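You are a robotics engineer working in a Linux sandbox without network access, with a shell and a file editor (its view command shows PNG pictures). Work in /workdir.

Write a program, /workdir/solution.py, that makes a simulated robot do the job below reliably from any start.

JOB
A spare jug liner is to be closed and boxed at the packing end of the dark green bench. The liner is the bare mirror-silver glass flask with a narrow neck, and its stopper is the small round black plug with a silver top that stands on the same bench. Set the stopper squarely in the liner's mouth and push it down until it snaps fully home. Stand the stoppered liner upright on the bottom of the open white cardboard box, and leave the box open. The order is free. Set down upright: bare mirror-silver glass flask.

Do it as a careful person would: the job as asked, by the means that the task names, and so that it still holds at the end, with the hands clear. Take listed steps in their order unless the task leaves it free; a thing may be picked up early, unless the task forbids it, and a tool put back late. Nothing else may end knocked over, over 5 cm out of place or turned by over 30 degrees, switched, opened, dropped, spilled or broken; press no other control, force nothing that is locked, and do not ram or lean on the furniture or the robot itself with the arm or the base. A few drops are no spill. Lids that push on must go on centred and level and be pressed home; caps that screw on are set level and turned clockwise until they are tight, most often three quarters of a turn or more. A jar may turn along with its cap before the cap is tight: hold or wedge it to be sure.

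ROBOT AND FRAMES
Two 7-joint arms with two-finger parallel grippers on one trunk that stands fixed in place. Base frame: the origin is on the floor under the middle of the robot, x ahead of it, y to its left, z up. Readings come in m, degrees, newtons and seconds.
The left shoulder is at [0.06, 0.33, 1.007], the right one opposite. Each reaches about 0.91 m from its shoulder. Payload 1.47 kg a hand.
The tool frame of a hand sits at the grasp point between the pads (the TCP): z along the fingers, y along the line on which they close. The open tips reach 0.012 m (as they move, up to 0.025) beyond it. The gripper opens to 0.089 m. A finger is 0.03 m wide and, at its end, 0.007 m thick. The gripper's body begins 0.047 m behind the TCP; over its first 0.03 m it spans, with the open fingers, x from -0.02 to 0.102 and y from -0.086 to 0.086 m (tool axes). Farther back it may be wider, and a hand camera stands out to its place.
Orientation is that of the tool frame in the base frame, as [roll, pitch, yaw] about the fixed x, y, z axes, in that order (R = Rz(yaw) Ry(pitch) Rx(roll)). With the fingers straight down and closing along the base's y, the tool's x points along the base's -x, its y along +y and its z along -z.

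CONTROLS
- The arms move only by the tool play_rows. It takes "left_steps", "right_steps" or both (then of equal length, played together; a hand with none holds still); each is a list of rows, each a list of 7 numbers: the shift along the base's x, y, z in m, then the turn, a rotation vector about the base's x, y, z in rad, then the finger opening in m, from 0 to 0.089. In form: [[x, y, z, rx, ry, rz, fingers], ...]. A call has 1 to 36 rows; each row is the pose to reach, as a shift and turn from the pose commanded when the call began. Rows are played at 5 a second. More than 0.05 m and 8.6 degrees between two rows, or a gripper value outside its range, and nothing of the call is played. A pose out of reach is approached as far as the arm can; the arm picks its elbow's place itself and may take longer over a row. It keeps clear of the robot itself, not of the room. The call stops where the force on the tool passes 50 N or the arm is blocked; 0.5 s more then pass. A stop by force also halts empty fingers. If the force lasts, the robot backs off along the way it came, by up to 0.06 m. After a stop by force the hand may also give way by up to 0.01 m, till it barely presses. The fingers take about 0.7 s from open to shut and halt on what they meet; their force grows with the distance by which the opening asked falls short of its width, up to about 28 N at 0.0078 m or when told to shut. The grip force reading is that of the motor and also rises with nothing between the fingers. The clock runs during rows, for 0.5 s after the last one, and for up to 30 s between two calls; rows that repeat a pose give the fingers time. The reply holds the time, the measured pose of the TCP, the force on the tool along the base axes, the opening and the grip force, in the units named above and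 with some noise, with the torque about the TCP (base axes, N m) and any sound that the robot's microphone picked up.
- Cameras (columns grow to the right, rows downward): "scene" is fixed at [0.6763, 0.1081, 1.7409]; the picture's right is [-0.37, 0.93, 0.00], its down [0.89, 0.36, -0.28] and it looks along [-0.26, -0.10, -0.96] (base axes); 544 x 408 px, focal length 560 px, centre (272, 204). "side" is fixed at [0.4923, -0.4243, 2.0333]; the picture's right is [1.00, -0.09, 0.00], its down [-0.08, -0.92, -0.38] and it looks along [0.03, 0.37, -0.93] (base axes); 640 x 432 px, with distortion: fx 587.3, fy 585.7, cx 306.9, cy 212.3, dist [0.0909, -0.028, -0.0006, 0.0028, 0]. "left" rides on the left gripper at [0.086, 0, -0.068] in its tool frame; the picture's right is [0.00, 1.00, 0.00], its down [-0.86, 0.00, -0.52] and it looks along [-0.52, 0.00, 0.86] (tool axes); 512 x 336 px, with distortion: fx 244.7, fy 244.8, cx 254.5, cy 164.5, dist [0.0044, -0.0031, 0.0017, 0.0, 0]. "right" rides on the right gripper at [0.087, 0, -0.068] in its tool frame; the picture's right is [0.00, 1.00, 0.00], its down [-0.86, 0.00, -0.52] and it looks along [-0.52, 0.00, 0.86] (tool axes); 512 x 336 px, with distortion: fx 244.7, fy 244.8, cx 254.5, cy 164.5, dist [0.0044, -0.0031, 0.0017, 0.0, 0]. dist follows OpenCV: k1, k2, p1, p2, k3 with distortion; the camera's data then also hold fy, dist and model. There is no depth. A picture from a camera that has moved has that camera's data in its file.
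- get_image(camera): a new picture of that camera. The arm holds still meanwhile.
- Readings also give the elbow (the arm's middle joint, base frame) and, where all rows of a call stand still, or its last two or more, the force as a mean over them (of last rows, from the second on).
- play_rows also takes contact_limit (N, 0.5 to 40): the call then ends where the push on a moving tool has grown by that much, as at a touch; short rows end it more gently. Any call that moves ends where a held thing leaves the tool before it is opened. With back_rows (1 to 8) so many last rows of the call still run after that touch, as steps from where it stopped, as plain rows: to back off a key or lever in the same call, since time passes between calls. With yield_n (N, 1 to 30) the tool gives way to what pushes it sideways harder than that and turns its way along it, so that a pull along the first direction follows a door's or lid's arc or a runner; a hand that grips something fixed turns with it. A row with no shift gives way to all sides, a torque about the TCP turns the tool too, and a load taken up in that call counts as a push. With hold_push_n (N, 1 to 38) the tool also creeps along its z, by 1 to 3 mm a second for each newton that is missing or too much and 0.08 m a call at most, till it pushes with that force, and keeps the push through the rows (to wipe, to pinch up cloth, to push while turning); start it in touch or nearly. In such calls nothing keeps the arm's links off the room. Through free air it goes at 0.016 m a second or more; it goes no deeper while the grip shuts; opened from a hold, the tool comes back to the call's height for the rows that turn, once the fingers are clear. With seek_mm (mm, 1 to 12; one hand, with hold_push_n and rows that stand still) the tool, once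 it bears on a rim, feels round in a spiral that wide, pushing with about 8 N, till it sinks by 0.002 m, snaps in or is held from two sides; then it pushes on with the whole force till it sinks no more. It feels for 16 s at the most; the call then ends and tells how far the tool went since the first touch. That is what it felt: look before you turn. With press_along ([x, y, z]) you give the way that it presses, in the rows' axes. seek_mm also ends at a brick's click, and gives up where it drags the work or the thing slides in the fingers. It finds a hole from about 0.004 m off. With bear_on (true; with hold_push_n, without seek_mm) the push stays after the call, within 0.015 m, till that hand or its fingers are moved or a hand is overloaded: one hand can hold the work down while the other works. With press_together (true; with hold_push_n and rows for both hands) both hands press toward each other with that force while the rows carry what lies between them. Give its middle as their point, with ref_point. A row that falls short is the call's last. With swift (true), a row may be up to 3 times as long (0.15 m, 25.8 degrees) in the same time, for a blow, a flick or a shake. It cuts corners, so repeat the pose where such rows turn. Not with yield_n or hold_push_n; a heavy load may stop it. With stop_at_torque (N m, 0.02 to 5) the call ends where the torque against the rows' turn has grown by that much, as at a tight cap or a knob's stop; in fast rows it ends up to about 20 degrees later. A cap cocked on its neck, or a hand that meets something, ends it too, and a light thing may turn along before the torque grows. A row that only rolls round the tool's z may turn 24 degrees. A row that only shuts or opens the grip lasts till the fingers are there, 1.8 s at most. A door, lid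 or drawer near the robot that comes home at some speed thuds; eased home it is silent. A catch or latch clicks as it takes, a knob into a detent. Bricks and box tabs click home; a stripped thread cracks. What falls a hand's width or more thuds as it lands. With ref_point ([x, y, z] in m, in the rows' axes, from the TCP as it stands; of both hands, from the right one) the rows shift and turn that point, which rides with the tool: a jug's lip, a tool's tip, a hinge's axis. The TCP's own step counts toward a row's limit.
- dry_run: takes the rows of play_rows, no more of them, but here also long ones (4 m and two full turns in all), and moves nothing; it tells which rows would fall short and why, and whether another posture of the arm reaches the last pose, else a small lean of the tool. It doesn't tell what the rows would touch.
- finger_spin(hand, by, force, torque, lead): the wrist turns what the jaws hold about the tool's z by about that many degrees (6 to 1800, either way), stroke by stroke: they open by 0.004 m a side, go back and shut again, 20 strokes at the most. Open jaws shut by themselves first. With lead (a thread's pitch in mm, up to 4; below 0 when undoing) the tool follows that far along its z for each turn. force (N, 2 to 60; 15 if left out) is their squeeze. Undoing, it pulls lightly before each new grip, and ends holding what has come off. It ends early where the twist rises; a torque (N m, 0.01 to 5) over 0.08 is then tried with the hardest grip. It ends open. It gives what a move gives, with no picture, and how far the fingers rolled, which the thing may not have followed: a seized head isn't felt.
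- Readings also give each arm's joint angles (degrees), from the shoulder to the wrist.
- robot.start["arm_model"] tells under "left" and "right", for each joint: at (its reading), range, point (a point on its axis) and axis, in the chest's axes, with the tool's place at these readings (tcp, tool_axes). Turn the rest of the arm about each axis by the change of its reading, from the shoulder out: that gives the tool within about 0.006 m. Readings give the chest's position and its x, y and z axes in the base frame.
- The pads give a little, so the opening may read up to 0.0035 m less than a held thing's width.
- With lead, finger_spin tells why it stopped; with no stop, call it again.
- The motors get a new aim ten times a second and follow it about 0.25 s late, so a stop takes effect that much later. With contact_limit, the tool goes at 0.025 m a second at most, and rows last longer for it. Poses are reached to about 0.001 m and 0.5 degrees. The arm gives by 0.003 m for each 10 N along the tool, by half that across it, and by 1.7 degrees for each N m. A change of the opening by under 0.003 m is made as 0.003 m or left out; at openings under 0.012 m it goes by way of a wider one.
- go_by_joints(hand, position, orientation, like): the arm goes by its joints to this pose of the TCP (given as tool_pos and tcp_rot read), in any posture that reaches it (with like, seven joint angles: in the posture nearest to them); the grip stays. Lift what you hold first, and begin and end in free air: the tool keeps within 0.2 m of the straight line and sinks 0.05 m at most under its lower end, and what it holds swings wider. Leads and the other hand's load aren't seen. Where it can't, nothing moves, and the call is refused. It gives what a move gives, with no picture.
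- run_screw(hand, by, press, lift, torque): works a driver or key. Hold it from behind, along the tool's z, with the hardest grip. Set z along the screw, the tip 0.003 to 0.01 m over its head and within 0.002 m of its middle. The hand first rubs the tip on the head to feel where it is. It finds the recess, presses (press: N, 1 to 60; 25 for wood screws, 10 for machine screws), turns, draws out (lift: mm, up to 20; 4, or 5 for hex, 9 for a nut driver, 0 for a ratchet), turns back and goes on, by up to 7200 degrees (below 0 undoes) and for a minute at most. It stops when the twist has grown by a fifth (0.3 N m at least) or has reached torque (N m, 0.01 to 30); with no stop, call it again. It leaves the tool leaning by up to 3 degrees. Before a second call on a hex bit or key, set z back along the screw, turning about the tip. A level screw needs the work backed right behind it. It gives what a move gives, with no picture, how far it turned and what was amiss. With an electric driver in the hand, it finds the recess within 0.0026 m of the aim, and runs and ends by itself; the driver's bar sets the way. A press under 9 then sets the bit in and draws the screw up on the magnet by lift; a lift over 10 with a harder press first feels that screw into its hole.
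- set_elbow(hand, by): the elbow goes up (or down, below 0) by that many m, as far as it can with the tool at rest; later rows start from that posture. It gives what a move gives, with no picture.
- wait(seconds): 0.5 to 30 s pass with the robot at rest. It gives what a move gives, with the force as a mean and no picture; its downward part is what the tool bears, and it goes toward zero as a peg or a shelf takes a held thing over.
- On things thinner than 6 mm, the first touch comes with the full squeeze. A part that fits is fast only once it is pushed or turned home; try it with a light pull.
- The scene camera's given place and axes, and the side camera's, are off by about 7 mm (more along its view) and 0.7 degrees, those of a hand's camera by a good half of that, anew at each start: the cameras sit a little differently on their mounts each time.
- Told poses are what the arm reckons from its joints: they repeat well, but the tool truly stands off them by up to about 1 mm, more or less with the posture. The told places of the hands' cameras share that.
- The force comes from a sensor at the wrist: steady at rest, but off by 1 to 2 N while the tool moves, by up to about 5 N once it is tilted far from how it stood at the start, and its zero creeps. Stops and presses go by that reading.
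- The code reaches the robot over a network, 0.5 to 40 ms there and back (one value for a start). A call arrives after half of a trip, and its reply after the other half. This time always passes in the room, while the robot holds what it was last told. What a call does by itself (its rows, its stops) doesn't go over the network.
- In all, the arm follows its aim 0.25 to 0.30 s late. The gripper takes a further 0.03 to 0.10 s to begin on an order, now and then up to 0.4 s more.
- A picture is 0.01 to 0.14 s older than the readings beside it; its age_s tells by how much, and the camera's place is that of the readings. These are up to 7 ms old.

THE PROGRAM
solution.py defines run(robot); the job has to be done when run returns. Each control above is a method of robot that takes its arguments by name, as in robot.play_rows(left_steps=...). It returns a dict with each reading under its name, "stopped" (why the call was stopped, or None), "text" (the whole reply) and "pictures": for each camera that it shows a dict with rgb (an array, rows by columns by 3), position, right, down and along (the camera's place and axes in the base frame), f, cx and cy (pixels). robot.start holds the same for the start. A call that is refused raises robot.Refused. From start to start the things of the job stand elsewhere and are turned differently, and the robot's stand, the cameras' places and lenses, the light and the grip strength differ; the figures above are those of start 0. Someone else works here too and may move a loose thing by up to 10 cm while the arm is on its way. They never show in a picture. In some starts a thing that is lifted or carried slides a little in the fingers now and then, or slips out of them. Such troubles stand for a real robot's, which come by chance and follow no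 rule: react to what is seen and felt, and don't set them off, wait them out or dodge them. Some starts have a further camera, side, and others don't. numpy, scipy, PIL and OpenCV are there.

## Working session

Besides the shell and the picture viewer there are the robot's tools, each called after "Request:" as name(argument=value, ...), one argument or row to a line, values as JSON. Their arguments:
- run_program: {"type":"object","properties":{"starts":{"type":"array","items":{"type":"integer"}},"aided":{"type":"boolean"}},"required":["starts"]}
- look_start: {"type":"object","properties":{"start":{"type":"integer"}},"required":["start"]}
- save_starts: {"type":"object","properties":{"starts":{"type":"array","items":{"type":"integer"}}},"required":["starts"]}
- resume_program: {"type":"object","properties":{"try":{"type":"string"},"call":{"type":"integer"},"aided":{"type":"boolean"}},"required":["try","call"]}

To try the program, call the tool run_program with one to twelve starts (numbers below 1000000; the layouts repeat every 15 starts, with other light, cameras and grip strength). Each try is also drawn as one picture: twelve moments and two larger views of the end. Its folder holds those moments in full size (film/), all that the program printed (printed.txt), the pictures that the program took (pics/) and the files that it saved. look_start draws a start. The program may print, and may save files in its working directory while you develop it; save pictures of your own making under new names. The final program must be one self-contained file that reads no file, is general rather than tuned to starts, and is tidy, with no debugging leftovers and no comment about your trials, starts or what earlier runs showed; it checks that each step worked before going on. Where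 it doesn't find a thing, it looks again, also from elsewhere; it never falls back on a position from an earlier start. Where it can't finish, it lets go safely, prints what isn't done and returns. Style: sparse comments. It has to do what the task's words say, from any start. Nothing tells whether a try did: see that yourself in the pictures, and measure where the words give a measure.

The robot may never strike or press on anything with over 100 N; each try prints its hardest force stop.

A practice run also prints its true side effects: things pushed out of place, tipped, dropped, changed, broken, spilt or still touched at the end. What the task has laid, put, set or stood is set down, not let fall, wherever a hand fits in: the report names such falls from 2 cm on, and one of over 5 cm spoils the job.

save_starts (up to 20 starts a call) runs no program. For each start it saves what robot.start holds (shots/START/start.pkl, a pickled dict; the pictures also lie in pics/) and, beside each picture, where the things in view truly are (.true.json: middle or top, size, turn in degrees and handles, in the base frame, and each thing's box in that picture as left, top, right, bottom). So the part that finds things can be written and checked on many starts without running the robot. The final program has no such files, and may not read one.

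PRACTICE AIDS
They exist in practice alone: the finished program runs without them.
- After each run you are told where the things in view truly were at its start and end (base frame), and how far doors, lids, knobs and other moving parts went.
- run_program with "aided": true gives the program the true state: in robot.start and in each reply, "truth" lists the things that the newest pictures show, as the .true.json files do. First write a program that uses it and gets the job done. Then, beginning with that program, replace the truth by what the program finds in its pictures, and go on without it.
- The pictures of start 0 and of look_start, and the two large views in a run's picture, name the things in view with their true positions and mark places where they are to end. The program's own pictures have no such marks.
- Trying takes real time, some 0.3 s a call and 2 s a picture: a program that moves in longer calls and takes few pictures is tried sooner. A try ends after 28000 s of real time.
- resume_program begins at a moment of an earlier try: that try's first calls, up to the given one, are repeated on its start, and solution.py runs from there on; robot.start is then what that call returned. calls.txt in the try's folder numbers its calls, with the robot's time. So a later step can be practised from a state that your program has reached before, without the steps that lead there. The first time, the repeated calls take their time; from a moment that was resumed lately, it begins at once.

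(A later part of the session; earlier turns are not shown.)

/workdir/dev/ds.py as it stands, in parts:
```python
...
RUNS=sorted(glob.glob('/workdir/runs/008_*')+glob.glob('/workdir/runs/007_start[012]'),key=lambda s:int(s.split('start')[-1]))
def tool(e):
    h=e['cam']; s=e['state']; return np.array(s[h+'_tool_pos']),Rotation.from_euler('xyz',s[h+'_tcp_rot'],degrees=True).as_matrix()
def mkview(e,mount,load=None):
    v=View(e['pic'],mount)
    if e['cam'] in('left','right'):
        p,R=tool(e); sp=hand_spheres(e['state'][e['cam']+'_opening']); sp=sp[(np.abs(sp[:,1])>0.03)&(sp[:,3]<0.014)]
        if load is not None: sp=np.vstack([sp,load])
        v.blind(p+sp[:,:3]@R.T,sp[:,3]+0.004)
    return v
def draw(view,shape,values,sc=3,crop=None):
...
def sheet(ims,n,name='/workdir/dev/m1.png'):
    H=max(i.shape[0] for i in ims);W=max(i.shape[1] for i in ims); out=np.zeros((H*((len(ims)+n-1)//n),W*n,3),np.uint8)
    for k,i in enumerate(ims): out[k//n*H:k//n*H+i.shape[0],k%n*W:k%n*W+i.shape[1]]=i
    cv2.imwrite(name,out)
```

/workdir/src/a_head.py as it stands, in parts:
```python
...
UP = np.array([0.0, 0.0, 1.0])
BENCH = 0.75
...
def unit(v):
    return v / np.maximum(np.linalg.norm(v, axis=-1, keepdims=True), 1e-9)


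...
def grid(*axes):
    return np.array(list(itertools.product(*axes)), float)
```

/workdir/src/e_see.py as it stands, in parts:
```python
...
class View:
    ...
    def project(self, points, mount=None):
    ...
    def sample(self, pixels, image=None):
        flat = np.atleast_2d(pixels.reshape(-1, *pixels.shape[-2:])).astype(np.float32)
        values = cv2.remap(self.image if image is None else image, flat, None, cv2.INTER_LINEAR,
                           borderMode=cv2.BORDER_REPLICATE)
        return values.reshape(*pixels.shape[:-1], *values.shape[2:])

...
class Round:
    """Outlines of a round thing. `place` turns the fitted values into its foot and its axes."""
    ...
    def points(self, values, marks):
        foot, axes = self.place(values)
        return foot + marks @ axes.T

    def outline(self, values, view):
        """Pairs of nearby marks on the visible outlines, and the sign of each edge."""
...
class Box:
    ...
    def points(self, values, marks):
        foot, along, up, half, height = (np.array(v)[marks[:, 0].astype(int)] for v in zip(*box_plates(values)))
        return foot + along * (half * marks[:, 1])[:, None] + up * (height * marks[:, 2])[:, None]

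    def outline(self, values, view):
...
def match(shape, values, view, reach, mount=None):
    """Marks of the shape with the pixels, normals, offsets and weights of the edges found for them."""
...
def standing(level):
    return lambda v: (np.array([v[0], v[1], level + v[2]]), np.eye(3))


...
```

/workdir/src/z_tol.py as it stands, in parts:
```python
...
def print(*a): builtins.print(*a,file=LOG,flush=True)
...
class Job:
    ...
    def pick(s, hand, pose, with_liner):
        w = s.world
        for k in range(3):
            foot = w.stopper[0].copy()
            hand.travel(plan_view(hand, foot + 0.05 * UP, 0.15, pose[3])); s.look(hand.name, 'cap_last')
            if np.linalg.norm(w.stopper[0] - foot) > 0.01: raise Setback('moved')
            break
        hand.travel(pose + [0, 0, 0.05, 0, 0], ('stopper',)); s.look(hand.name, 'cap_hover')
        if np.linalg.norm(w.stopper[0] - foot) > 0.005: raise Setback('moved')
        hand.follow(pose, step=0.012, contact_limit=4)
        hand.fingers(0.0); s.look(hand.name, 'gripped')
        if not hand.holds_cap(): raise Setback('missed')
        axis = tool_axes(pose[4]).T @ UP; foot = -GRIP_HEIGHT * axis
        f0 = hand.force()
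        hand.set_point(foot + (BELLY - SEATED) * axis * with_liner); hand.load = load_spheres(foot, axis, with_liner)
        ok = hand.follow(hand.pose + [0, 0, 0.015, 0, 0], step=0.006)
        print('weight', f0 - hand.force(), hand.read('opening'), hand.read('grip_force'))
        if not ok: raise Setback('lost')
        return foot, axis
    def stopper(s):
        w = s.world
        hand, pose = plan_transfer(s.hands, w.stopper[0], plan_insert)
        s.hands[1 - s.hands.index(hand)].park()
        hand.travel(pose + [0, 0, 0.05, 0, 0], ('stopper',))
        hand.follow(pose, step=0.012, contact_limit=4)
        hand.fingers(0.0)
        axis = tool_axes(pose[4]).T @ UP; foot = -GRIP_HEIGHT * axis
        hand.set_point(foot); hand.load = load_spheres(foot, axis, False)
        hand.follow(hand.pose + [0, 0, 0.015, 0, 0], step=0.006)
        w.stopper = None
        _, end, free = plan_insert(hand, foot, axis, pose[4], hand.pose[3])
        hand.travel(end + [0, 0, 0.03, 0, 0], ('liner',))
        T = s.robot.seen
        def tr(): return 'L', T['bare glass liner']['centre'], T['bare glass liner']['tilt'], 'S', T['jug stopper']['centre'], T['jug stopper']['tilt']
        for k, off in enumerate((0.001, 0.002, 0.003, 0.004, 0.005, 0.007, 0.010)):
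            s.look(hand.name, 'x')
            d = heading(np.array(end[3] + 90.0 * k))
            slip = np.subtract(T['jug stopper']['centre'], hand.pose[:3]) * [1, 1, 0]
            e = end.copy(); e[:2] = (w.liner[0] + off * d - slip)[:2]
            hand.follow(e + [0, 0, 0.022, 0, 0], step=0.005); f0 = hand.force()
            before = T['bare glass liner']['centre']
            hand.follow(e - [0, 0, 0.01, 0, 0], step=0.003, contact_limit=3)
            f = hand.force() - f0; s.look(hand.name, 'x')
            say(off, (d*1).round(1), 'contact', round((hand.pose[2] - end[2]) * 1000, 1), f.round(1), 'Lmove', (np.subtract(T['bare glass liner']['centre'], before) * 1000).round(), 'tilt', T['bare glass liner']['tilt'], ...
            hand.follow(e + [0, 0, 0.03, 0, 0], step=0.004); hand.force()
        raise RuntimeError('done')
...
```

```bash
cd /workdir; sed -i "s/hand.travel(end + \[0, 0, 0.03, 0, 0\], ('liner',))/hand.travel(end + [0, 0, 0.045, 0, 0])/; s/hand.travel(pose + \[0, 0, 0.05, 0, 0\], ('stopper',))/hand.travel(pose + [0, 0, 0.05, 0, 0])/" src/z_tol.py; grep -n "travel(" src/z_tol.py; sed -i "s/            s.look(hand.name, 'x')$/            if T['bare glass liner']['tilt'] > 20: raise RuntimeError('tipped')\n            s.update()/; s/; s.look(hand.name, 'x')//" src/z_tol.py
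cat src/a_head.py src/b_world.py src/c_hand.py src/d_plan.py src/z_tol.py > solution.py
```

```text
50:            hand.travel(plan_view(hand, foot + 0.05 * UP, 0.15, pose[3])); s.look(hand.name, 'cap_last')
53:        hand.travel(pose + [0, 0, 0.05, 0, 0]); s.look(hand.name, 'cap_hover')
69:        hand.travel(pose + [0, 0, 0.05, 0, 0])
77:        hand.travel(end + [0, 0, 0.045, 0, 0])
101:            hand.travel(plan_view(hand, mid, 0.3, yaw, ('box',))); s.look(hand.name, 'box')
106:            hand.travel(end + [0, 0, BOX_RISE, 0, 0], ('liner', 'stopper'), step=0.025, twist=5)
123:            h.travel([0.44, 0.2 * h.side, 1.22, 20 * h.side, -12]); s.look(h.name, 'survey')
```

Request:
run_program(
  starts=[0,1],
  aided=true,
)

```text
start 0: the program ran to its end; ended at 79 s after 51 calls; force stops 0; side effects: stopper is still touched; picture: runs/010_start0/film.png
truly, at the start (base frame, m): bare glass liner middle [0.611, 0.119, 0.825], turned -22.0 degrees; gift box top [0.606, -0.138, 0.753], turned 128.0 degrees; jug box back flap middle [0.536, -0.193, 1.002], turned to 25.0 degrees (shut -90.0, open 35.0); jug box right flap middle [0.534, -0.046, 0.993], turned to 40.0 degrees (shut -90.0, open 40.0); jug box front flap middle [0.68, -0.08, 0.998], turned to 35.0 degrees (shut -90.0, open 35.0); jug box left flap middle [0.678, -0.23, 0.993], turned to 40.0 degrees (shut -90.0, open 40.0); jug box middle [0.606, -0.138, 0.859], turned 128.0 degrees; jug stopper middle [0.6, 0.24, 0.777], turned -90.0 degrees
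truly, at the end (base frame, m): bare glass liner middle [0.611, 0.119, 0.825], turned -22.0 degrees; gift box top [0.606, -0.138, 0.753], turned 128.0 degrees; jug stopper middle [0.616, 0.128, 0.94], turned -87.0 degrees; jug box right flap middle [0.534, -0.046, 0.993], turned to 40.0 degrees (shut -90.0, open 40.0); jug box front flap middle [0.68, -0.08, 0.998], turned to 35.0 degrees (shut -90.0, open 35.0); leak test card middle [0.73, 0.2, 0.75], turned -93.0 degrees; marker pen middle [0.77, 0.04, 0.759], turned -80.0 degrees; silicone seal ring middle [0.748, 0.381, 0.922], turned -127.0 degrees; jug box back flap middle [0.536, -0.193, 1.002], turned to 25.0 degrees (shut -90.0, open 35.0); jug box middle [0.606, -0.138, 0.859], turned 128.0 degrees; vacuum jug middle [0.743, 0.366, 0.852], turned 70.0 degrees; vacuum jug's liner middle [0.748, 0.381, 0.844], turned -127.0 degrees; jug base middle [0.748, 0.381, 0.759], turned 70.0 degrees; jug box left flap middle [0.678, -0.23, 0.993], turned to 40.0 degrees (shut -90.0, open 40.0); silicone seal ring middle [0.699, 0.528, 0.923], turned 50.0 degrees; vacuum jug middle [0.708, 0.515, 0.852], turned 125.0 degrees
truly, parts that move: jug box back flap turns from -90 (shut) to 35 (open) degrees: 25 at the start, 25 to 25 on the way, 25 at the end; jug box right flap turns from -90 (shut) to 40 (open) degrees: 40 at the start, 40 to 40 on the way, 40 at the end; jug box front flap turns from -90 (shut) to 35 (open) degrees: 35 at the start, 35 to 35 on the way, 35 at the end; jug box left flap turns from -90 (shut) to 40 (open) degrees: 40 at the start, 40 to 40 on the way, 40 at the end
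ODD 9 21.9 jug stopper [0.6, 0.24, 0.792] [0.611, 0.118, 0.956] tilt 0 yaw -90.0 -87.0 L [0.6113, 0.1184, 0.9804] R [0.3298, -0.33, 1.1504] [0.001 0.    0.02 ] [-0.001 -0.     0.024] None
0.001 [-0.5 -0.9  0. ] contact 6.7 [0.4 0.3 0. ] Lmove [0. 0. 1.] tilt 0 Sz 0.889 None
0.002 [ 0.9 -0.5  0. ] contact 6.8 [-0.2 -0.1  0.8] Lmove [0. 0. 1.] tilt 0 Sz 0.889 None
0.003 [0.5 0.9 0. ] contact 18.5 [ 0.4 -0.   0.5] Lmove [0. 0. 1.] tilt 0 Sz 0.901 None
0.004 [-0.9  0.5  0. ] contact 18.5 [-0.1 -0.   0.7] Lmove [0. 0. 0.] tilt 0 Sz 0.901 None
0.005 [-0.5 -0.9  0. ] contact 18.4 [-0.4 -0.   0.8] Lmove [0. 0. 1.] tilt 0 Sz 0.901 None
0.007 [ 0.9 -0.5  0. ] contact 18.5 [-0.1 -0.3  0.8] Lmove [0. 0. 1.] tilt 0 Sz 0.901 None
0.01 [0.5 0.9 0. ] contact 18.3 [-0.2 -0.2  0.6] Lmove [0. 0. 0.] tilt 0 Sz 0.901 None
GAVE UP done

start 1: the program ran to its end; ended at 84 s after 51 calls; force stops 0; side effects: stopper is still touched; picture: runs/010_start1/film.png
truly, at the start (base frame, m): bare glass liner middle [0.608, 0.018, 0.825], turned -176.0 degrees; gift box top [0.693, -0.263, 0.753], turned -120.0 degrees; jug box front flap middle [0.611, -0.216, 0.998], turned to 35.0 degrees (shut -90.0, open 35.0); jug box right flap middle [0.635, -0.364, 0.993], turned to 40.0 degrees (shut -90.0, open 40.0); jug stopper middle [0.6, 0.14, 0.777], turned -90.0 degrees; silicone seal ring middle [0.748, 0.281, 0.922], turned -127.0 degrees; jug box left flap middle [0.751, -0.162, 0.993], turned to 40.0 degrees (shut -90.0, open 40.0); vacuum jug middle [0.743, 0.266, 0.852], turned 70.0 degrees; silicone seal ring middle [0.699, 0.428, 0.923], turned 50.0 degrees; jug box back flap middle [0.77, -0.307, 1.002], turned to 25.0 degrees (shut -90.0, open 35.0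); jug box middle [0.693, -0.263, 0.859], turned -120.0 degrees; vacuum jug's liner middle [0.748, 0.281, 0.844], turned -127.0 degrees; vacuum jug middle [0.708, 0.415, 0.852], turned 125.0 degrees; vacuum jug's liner middle [0.699, 0.428, 0.845], turned 50.0 degrees; packing paper middle [0.664, 0.39, 0.75], its own corners [[0.514, 0.57, 0.75], [0.514, 0.21, 0.75], [0.814, 0.21, 0.75], [0.814, 0.57, 0.75]], 100% lying open; leak test card middle [0.73, 0.1, 0.75], turned -93.0 degrees
truly, at the end (base frame, m): bare glass liner middle [0.608, 0.018, 0.825], turned -176.0 degrees; gift box top [0.693, -0.263, 0.753], turned -120.0 degrees; jug stopper middle [0.612, 0.027, 0.946], turned -85.0 degrees; jug box left flap middle [0.751, -0.162, 0.993], turned to 40.0 degrees (shut -90.0, open 40.0); jug box front flap middle [0.611, -0.216, 0.998], turned to 35.0 degrees (shut -90.0, open 35.0); leak test card middle [0.73, 0.1, 0.75], turned -93.0 degrees; marker pen middle [0.77, -0.06, 0.759], turned -80.0 degrees; silicone seal ring middle [0.748, 0.281, 0.922], turned -127.0 degrees; vacuum jug middle [0.743, 0.266, 0.852], turned 70.0 degrees; vacuum jug's liner middle [0.748, 0.281, 0.844], turned -127.0 degrees; jug box middle [0.693, -0.263, 0.859], turned -120.0 degrees; jug box right flap middle [0.635, -0.364, 0.993], turned to 40.0 degrees (shut -90.0, open 40.0); jug base middle [0.748, 0.281, 0.759], turned 70.0 degrees; jug box back flap middle [0.77, -0.307, 1.002], turned to 25.0 degrees (shut -90.0, open 35.0); silicone seal ring middle [0.699, 0.428, 0.923], turned 50.0 degrees; vacuum jug middle [0.708, 0.415, 0.852], turned 125.0 degrees
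truly, parts that move: jug box front flap turns from -90 (shut) to 35 (open) degrees: 35 at the start, 35 to 35 on the way, 35 at the end; jug box right flap turns from -90 (shut) to 40 (open) degrees: 40 at the start, 40 to 40 on the way, 40 at the end; jug box left flap turns from -90 (shut) to 40 (open) degrees: 40 at the start, 40 to 40 on the way, 40 at the end; jug box back flap turns from -90 (shut) to 35 (open) degrees: 25 at the start, 25 to 25 on the way, 25 at the end
0.001 [-0.4 -0.9  0. ] contact 1.6 [0.3 0.1 0.6] Lmove [0. 0. 1.] tilt 0 Sz 0.889 None
0.002 [ 0.9 -0.4  0. ] contact 13.0 [ 0.  -0.3  0.8] Lmove [0. 0. 1.] tilt 0 Sz 0.901 None
0.003 [0.4 0.9 0. ] contact 13.1 [-0.2 -0.2  0.8] Lmove [0. 0. 1.] tilt 0 Sz 0.901 None
0.004 [-0.9  0.4  0. ] contact 12.9 [-0.   0.1  0.5] Lmove [0. 0. 0.] tilt 0 Sz 0.901 None
0.005 [-0.4 -0.9  0. ] contact 13.1 [-0.2  0.2  0.8] Lmove [0. 0. 1.] tilt 0 Sz 0.901 None
0.007 [ 0.9 -0.4  0. ] contact 13.0 [0.2 0.1 0.4] Lmove [0. 0. 1.] tilt 0 Sz 0.901 None
0.01 [0.4 0.9 0. ] contact 13.1 [-0.1  0.3  0.7] Lmove [0. 0. 1.] tilt 0 Sz 0.901 None
GAVE UP done
```

```bash
cd /workdir/dev; python -c "
from ds import *
ims=[]
for r in RUNS[:12]:
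    P=pickle.load(open(r+'/pics.pkl','rb'))
    e=[e for e in P if e['tag']=='rim_held'][0]
    im=e['pic']['rgb'][:,:,::-1]; cx=int(e['pic']['cx']); H=im.shape[0]
    print(im.shape,e['pic']['f'],e['pic']['cx'],e['pic']['cy'],e['pic'].get('dist'))
    im=im[70:330,cx-110:cx+110]; im=((im/255.)**0.6*255).astype(np.uint8)
    ims.append(cv2.resize(im,None,fx=2.1,fy=2.1,interpolation=cv2.INTER_CUBIC))
sheet(ims,4)
"
```

```text
(336, 512, 3) 244.7 254.5 164.5 [ 0. -0.  0.  0.  0.]
(336, 512, 3) 244.7 254.5 164.5 [ 0. -0.  0.  0.  0.]
(336, 512, 3) 244.7 254.5 164.5 [ 0. -0.  0.  0.  0.]
(336, 512, 3) 244.7 254.5 164.5 [ 0. -0.  0.  0.  0.]
(336, 512, 3) 244.7 254.5 164.5 [ 0. -0.  0.  0.  0.]
(336, 512, 3) 244.7 254.5 164.5 [ 0. -0.  0.  0.  0.]
(336, 512, 3) 244.7 254.5 164.5 [ 0. -0.  0.  0.  0.]
(336, 512, 3) 244.7 254.5 164.5 [ 0. -0.  0.  0.  0.]
(336, 512, 3) 244.7 254.5 164.5 [ 0. -0.  0.  0.  0.]
(336, 512, 3) 244.7 254.5 164.5 [ 0. -0.  0.  0.  0.]
(336, 512, 3) 244.7 254.5 164.5 [ 0. -0.  0.  0.  0.]
(336, 512, 3) 244.7 254.5 164.5 [ 0. -0.  0.  0.  0.]
```

View /workdir/dev/m1.png

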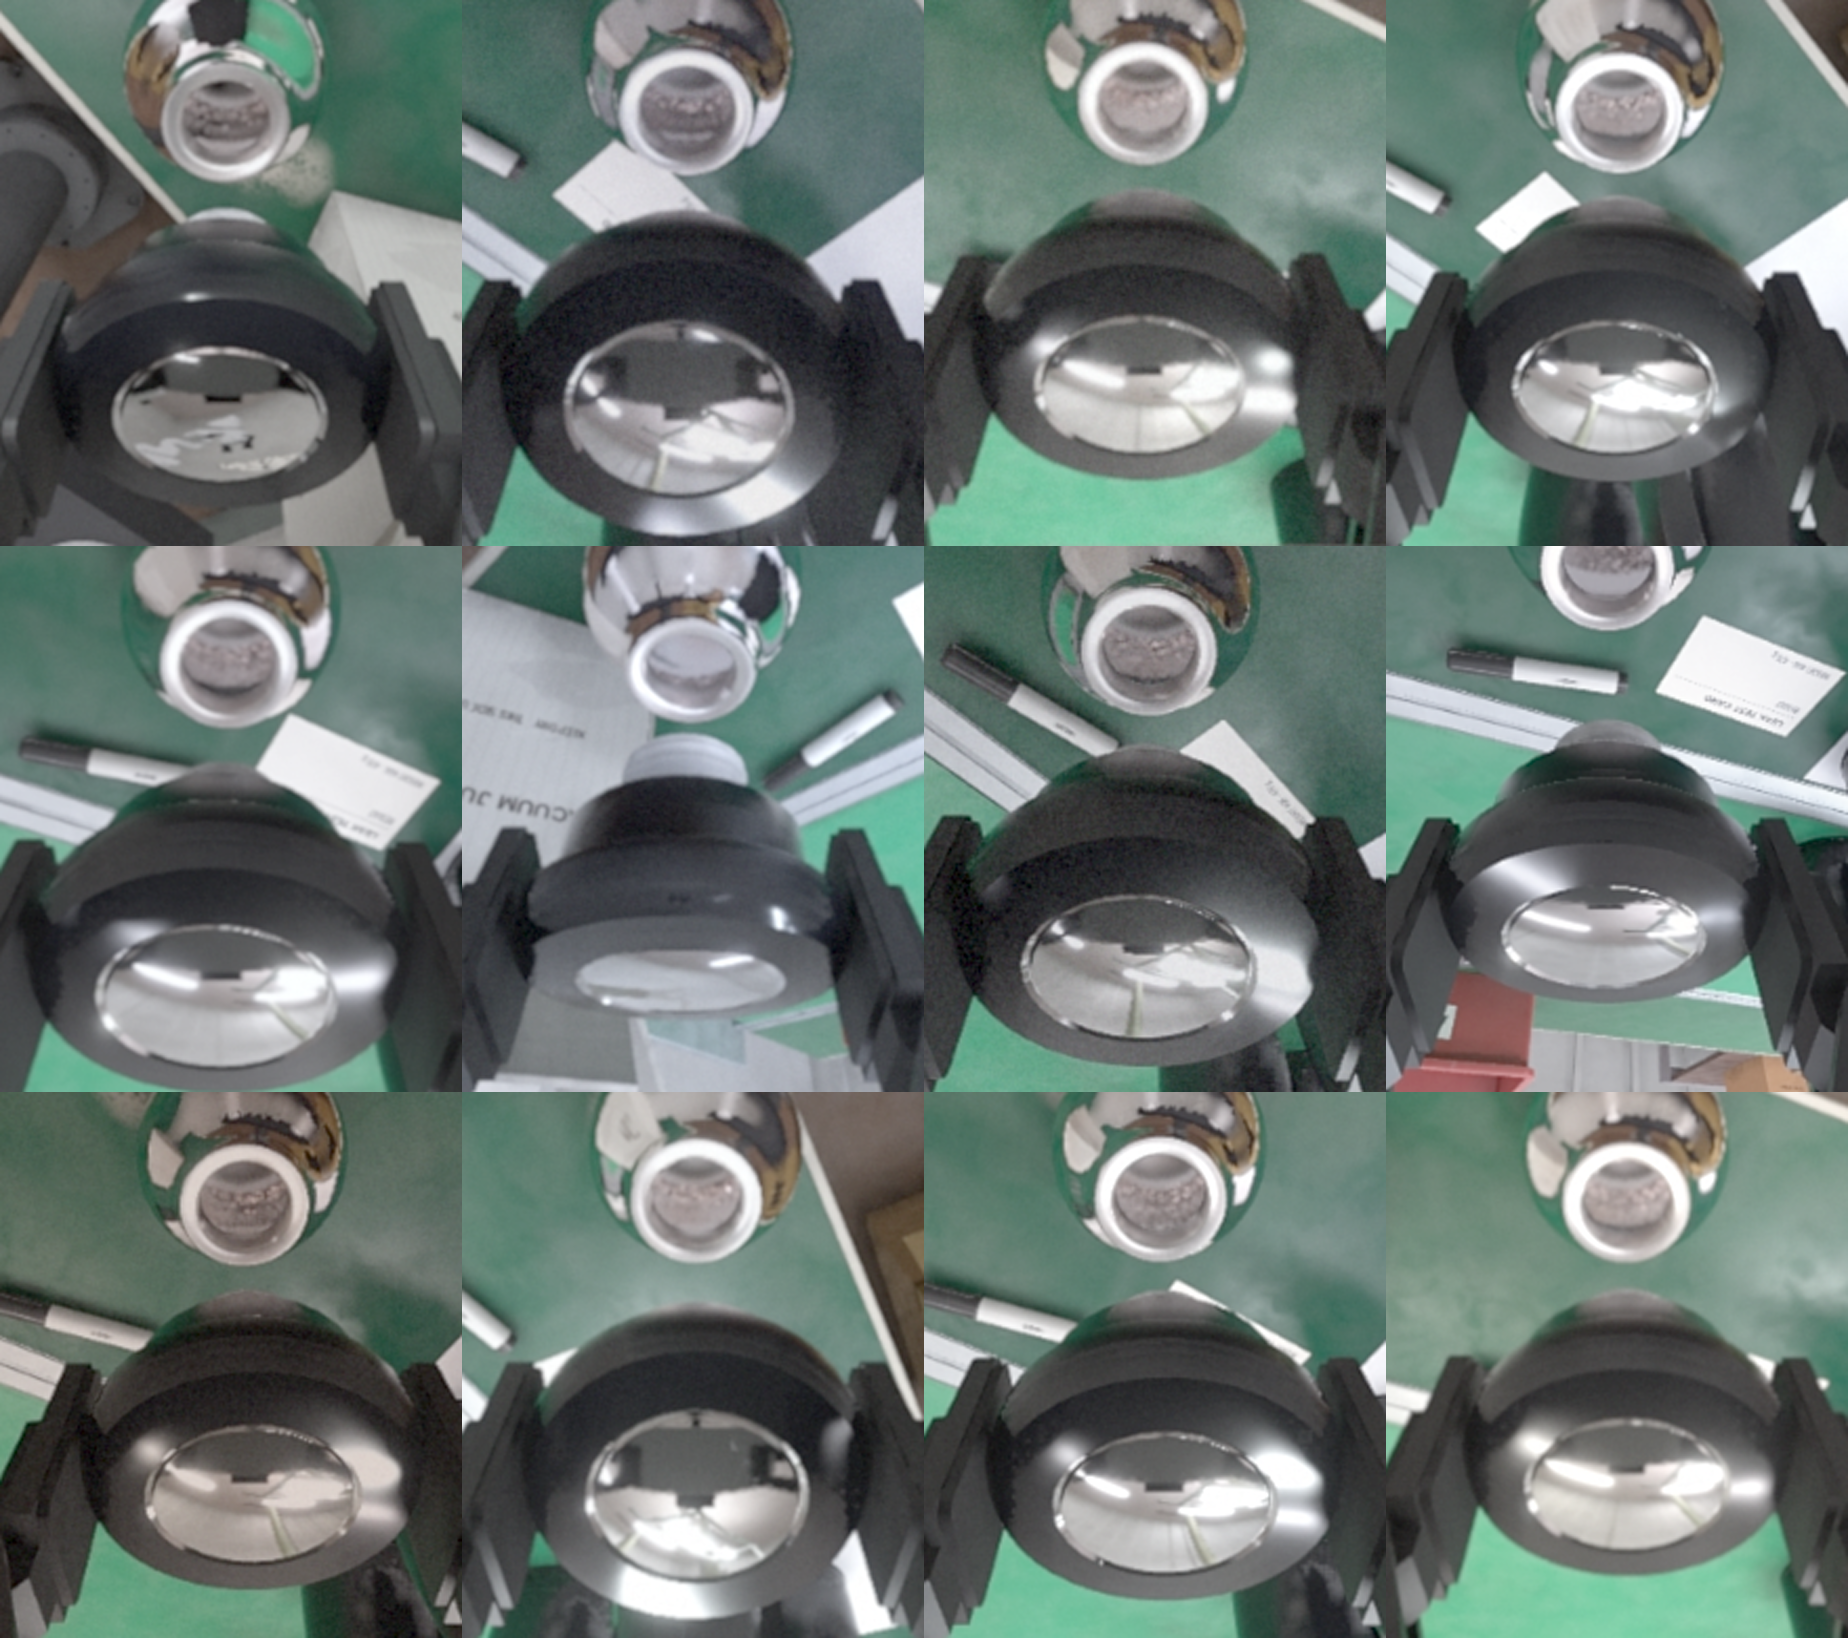

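```bash
cd /workdir/dev; cat > ba.py <<'E'
from ds import *
import ds
from scipy.optimize import least_squares
from scipy.sparse import lil_matrix
prof=dict(RIM=[(0.0225,0.147),(0.0215,0.1505)],CAP=[(0.035,0.04),(0.035,0.048),(0.032,0.0515)],COLLAR=[(0.028,0.04),(0.027,0.021)],PLUG=[(0.0158,0.021),(0.0155,0.001)],DOME=[(0.0205,0.053)],INNER=[(0.0165,0.150)])
keys=[(k,i) for k in prof for i in range(len(prof[k]))]
P0=np.array([prof[k][i] for k,i in keys]); Pc=P0.copy()
def shapes(P):
    d={k:[tuple(P[j]) for j,(kk,i) in enumerate(keys) if kk==k] for k in prof}
    return (lambda pl:Round([(d['RIM'],-1)],[(d['INNER'][0],0)],pl)),(lambda pl:Round([(d['CAP'],0),(d['COLLAR'],0),(d['PLUG'],0)],[(d['DOME'][0],0)],pl))
def coarse(sh,val,v,offs):
    a,b,s=sh.outline(val,v); best=[]
    for o in offs:
        pa,pb=v.project(sh.points(val+o,a)),v.project(sh.points(val+o,b)); p=(pa+pb)/2; n=unit(pb-pa)[:,::-1]*[1,-1]
        A,B=v.sample(p+1.5*n),v.sample(p-1.5*n); c=np.linalg.norm(A-B,axis=1)/((A+B).mean(1)/2+.15)
        best.append(np.minimum(c,.6).mean())
    return val+offs[np.argmax(best)]
D=[]
for r in RUNS:
    P=pickle.load(open(r+'/pics.pkl','rb')); mount=np.zeros(6); obs=[]
    k=[i for i,e in enumerate(P) if e['tag']=='rim_held'][0]
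    for e in P[:k+1]:
        if e['tag']=='survey': continue
        p,R=tool(e); T=e['truth']; L=np.array(T['bare glass liner']['centre'][:2]); S=np.array(T['jug stopper']['centre'][:2])
        if e['tag'] in('rim','rim_held'): obs.append(dict(kind='rim',v=mkview(e,mount),T=L,tag=e['tag']))
        else: obs.append(dict(kind='grip' if e['tag']=='gripped' else 'cap',v=mkview(e,mount),T=S,tag=e['tag'],p=p,R=R))
    D.append(dict(r=r,mount=mount,obs=obs))
# per run: mount6, liner xy, stopper xy, grip xyz, bias rim, bias dome
NP=15; X=np.zeros((len(D),NP)); SX=np.array([.002,.002,.003,.005,.005,.005]+[.0006]*4+[.001,.001,.0004,.5,.5])
def val(x,o): return {'rim':np.array([*(o['T']+x[6:8]),0]),'cap':np.array([*(o['T']+x[8:10]),0]),'grip':np.array([*(o['T']+x[10:12]),x[12]])}[o['kind']]
for it in range(5):
    rs,cs=shapes(Pc)
    for d,x in zip(D,X):
        d['mount'][:]=x[:6]
        for o in d['obs']:
            sh=(rs if o['kind']=='rim' else cs)(standing(BENCH)); v0=val(x,o)
            if it==0:
                g=np.arange(-.008,.0081,.001); v0=coarse(sh,v0,o['v'],grid(g,g,(-.004,0,.004)))
            if it<3: v0,_=fit(sh,v0,[.004,.004,.004],[o['v']],(3,2))
            m=match(sh,v0,o['v'],2); mk=m[0]; rh=np.column_stack([np.hypot(mk[:,0],mk[:,1]),mk[:,2]])
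            dist=np.linalg.norm(rh[:,None]-Pc,axis=2); j=dist.argmin(1); ok=(dist.min(1)<.0004)&(m[4]>0.2)
            o['m']=(j[ok],unit(mk[ok]*[1,1,0]),m[1][ok],m[2][ok],m[4][ok]); o['sup']=(m[4]*(np.abs(m[3])<1.3)).mean()
    jr=[j for j,(k,i) in enumerate(keys) if k=='RIM']; ji=keys.index(('INNER',0)); jd=keys.index(('DOME',0))
    def res_run(d,x,Pp):
        out=[]
        for o in d['obs']:
            j,u,px,n,w=o['m']; v=val(x,o); pts=np.array([v[0],v[1],BENCH+v[2]])+u*Pp[j,:1]+UP*Pp[j,1:]
            e=np.sum((o['v'].project(pts,x[:6])-px)*n,1)+x[13]*(np.isin(j,jr)*1.-(j==ji))+x[14]*(j==jd)
            o['e']=e; out.append(e*w*0.5)
        return np.concatenate(out)
    def res(z):
        Pp=P0+z[:P0.size].reshape(-1,2)*.001; Xs=z[P0.size:].reshape(-1,NP)
        return np.concatenate([res_run(d,x*SX,Pp) for d,x in zip(D,Xs)])
    z=np.concatenate([((Pc-P0)/.001).ravel(),(X/SX).ravel()])
    for sc in ((10,4,2,1) if it==0 else (2,1,.6)):
        e=res(z); J=np.zeros((len(e),len(z)))
        for k in range(P0.size): zz=z.copy(); zz[k]+=1e-3; J[:,k]=(res(zz)-e)/1e-3
        lens=np.cumsum([0]+[sum(len(o['m'][0]) for o in d['obs']) for d in D])
        for k in range(NP):
            zz=z.copy(); zz[P0.size+k::NP]+=1e-3; de=(res(zz)-e)/1e-3
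            for i in range(len(D)): J[lens[i]:lens[i+1],P0.size+i*NP+k]=de[lens[i]:lens[i+1]]
        w=1/(1+(e/sc)**2)**2; z-=np.linalg.solve(J.T@(J*w[:,None])+np.eye(len(z)),J.T@(w*e)+z)
    e=res(z); Pc=P0+z[:P0.size].reshape(-1,2)*.001; X=z[P0.size:].reshape(-1,NP)*SX
    print(it,np.median(np.abs(e))*2)
for j,k in enumerate(keys):
    ee=np.concatenate([o['e'][o['m'][0]==j] for d in D for o in d['obs']]); print(k,Pc[j]*1000,len(ee),np.median(np.abs(ee)).round(2) if len(ee) else '')
for d,x in zip(D,X): print(d['r'][-7:],x[:3]*1000,np.degrees(x[3:6]),x[6:13]*1000,x[13:],np.array([o['sup'] for o in d['obs']]))
rs,cs=shapes(Pc); ims=[]
for d,x in list(zip(D,X))[3:7]:
    d['mount'][:]=x[:6]
    for o in d['obs'][2:6]:
        ims.append(draw(o['v'],(rs if o['kind']=='rim' else cs)(standing(BENCH)),val(x,o),{'rim':5,'cap_last':3.3,'cap_hover':3,'gripped':2.2}[o['tag']],400))
sheet(ims,4); pickle.dump({d['r']:x for d,x in zip(D,X)},open('mounts.pkl','wb'))
E
time python ba.py
```

```text
0 0.49876178919207814
1 0.4214554512900578
2 0.3874410536089995
3 0.38332011919150216
4 0.3824960624807302
('RIM', 0) [ 23.15 149.29] 975 0.39
('RIM', 1) [ 23.16 149.94] 1468 0.23
('CAP', 0) [33.71 39.86] 384 0.54
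('CAP', 1) [34.71 48.25] 773 0.49
('CAP', 2) [31.67 52.52] 397 0.24
('COLLAR', 0) [28. 40.] 0 
('COLLAR', 1) [27.35 22.25] 145 0.37
('PLUG', 0) [15.8 21. ] 0 
('PLUG', 1) [15.91  0.68] 70 0.19
('DOME', 0) [20.74 53.66] 1702 0.44
('INNER', 0) [ 17.11 148.44] 2318 0.62
_start0 [ 2.33 -1.53 -4.33] [ 0.12  0.06 -0.01] [ 0.05 -0.14 -0.03 -0.16  0.43  0.47  0.04] [0.15 0.19] [0.76 0.79 0.72 0.85 0.86 0.66 0.69]
_start1 [2.32 0.45 2.63] [ 0.05  0.17 -0.07] [ 0.25 -0.45  0.02 -0.63 -0.11 -0.33 -0.03] [0.   0.12] [0.74 0.78 0.65 0.82 0.77 0.8  0.81]
_start2 [ 3.01  3.82 -4.54] [-0.23  0.24  0.13] [-0.04 -0.02 -0.08  0.02 -0.95  0.07 -0.04] [0.07 0.06] [0.89 0.81 0.77 0.88 0.79 0.74 0.91]
_start3 [ 0.38  0.72 -4.12] [-0.06  0.    0.03] [-0.3  -0.   -0.61 -0.12 -0.43  0.13 -0.08] [-0.02 -0.05] [0.8  0.76 0.67 0.89 0.82 0.73 0.79]
_start4 [ 2.19 -2.41  7.08] [ 0.08  0.07 -0.07] [-0.05  0.21 -0.13  0.08 -0.15 -0.37 -0.09] [ 0.06 -0.29] [0.74 0.81 0.64 0.78 0.64 0.56 0.79]
_start5 [ 1.67 -3.7  -2.63] [-0.22  0.22  0.04] [ 1.55 -0.07  1.68 -0.58  0.95  0.18  0.35] [ 0.14 -0.03] [0.85 0.89 0.79 0.78 0.79 0.78 0.72]
_start6 [2.91 1.4  6.58] [-0.19  0.02 -0.1 ] [ 0.45 -0.53  0.6  -0.68 -0.07 -0.95 -0.02] [-0.2  -0.14] [0.79 0.71 0.82 0.84 0.81 0.81 0.81]
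_start7 [ 2.96  0.29 -5.7 ] [ 0.19  0.09 -0.17] [-0.25 -1.77  0.4  -0.53 -0.43 -0.57 -0.  ] [-0.05 -0.01] [0.89 0.84 0.69 0.87 0.7  0.82 0.84]
_start8 [-3.46  1.06 -2.2 ] [ 0.09 -0.15  0.04] [-0.19  0.13 -0.43  0.07 -0.83 -0.15  0.01] [-0.04 -0.01] [0.87 0.83 0.8  0.82 0.78 0.81 0.88]
_start9 [-0.26  1.06 -0.94] [-0.23 -0.05  0.08] [-0.37 -0.33 -0.02 -0.5  -0.15  0.47 -0.04] [ 0.05 -0.01] [0.83 0.87 0.79 0.87 0.8  0.7  0.86]
start10 [-1.08  2.01  1.93] [-0.16  0.02 -0.18] [ 0.56 -0.18  0.04  0.5  -0.44 -0.48  0.03] [-0.19 -0.1 ] [0.82 0.79 0.65 0.83 0.84 0.79 0.85]
start11 [-1.8   1.65 -6.7 ] [-0.19 -0.19 -0.12] [ 0.32  0.2   0.32  0.16 -0.12 -0.18 -0.06] [ 0.07 -0.07] [0.89 0.75 0.66 0.89 0.79 0.76 0.94]
start12 [1.62 0.77 4.26] [-0.06  0.17  0.05] [ 0.12 -0.06 -0.31  0.01 -0.36 -0.09 -0.06] [-0.16 -0.14] [0.78 0.78 0.8  0.85 0.89 0.7  0.8 ]
real	0m48.358s
user	0m46.101s
sys	0m4.269s
```

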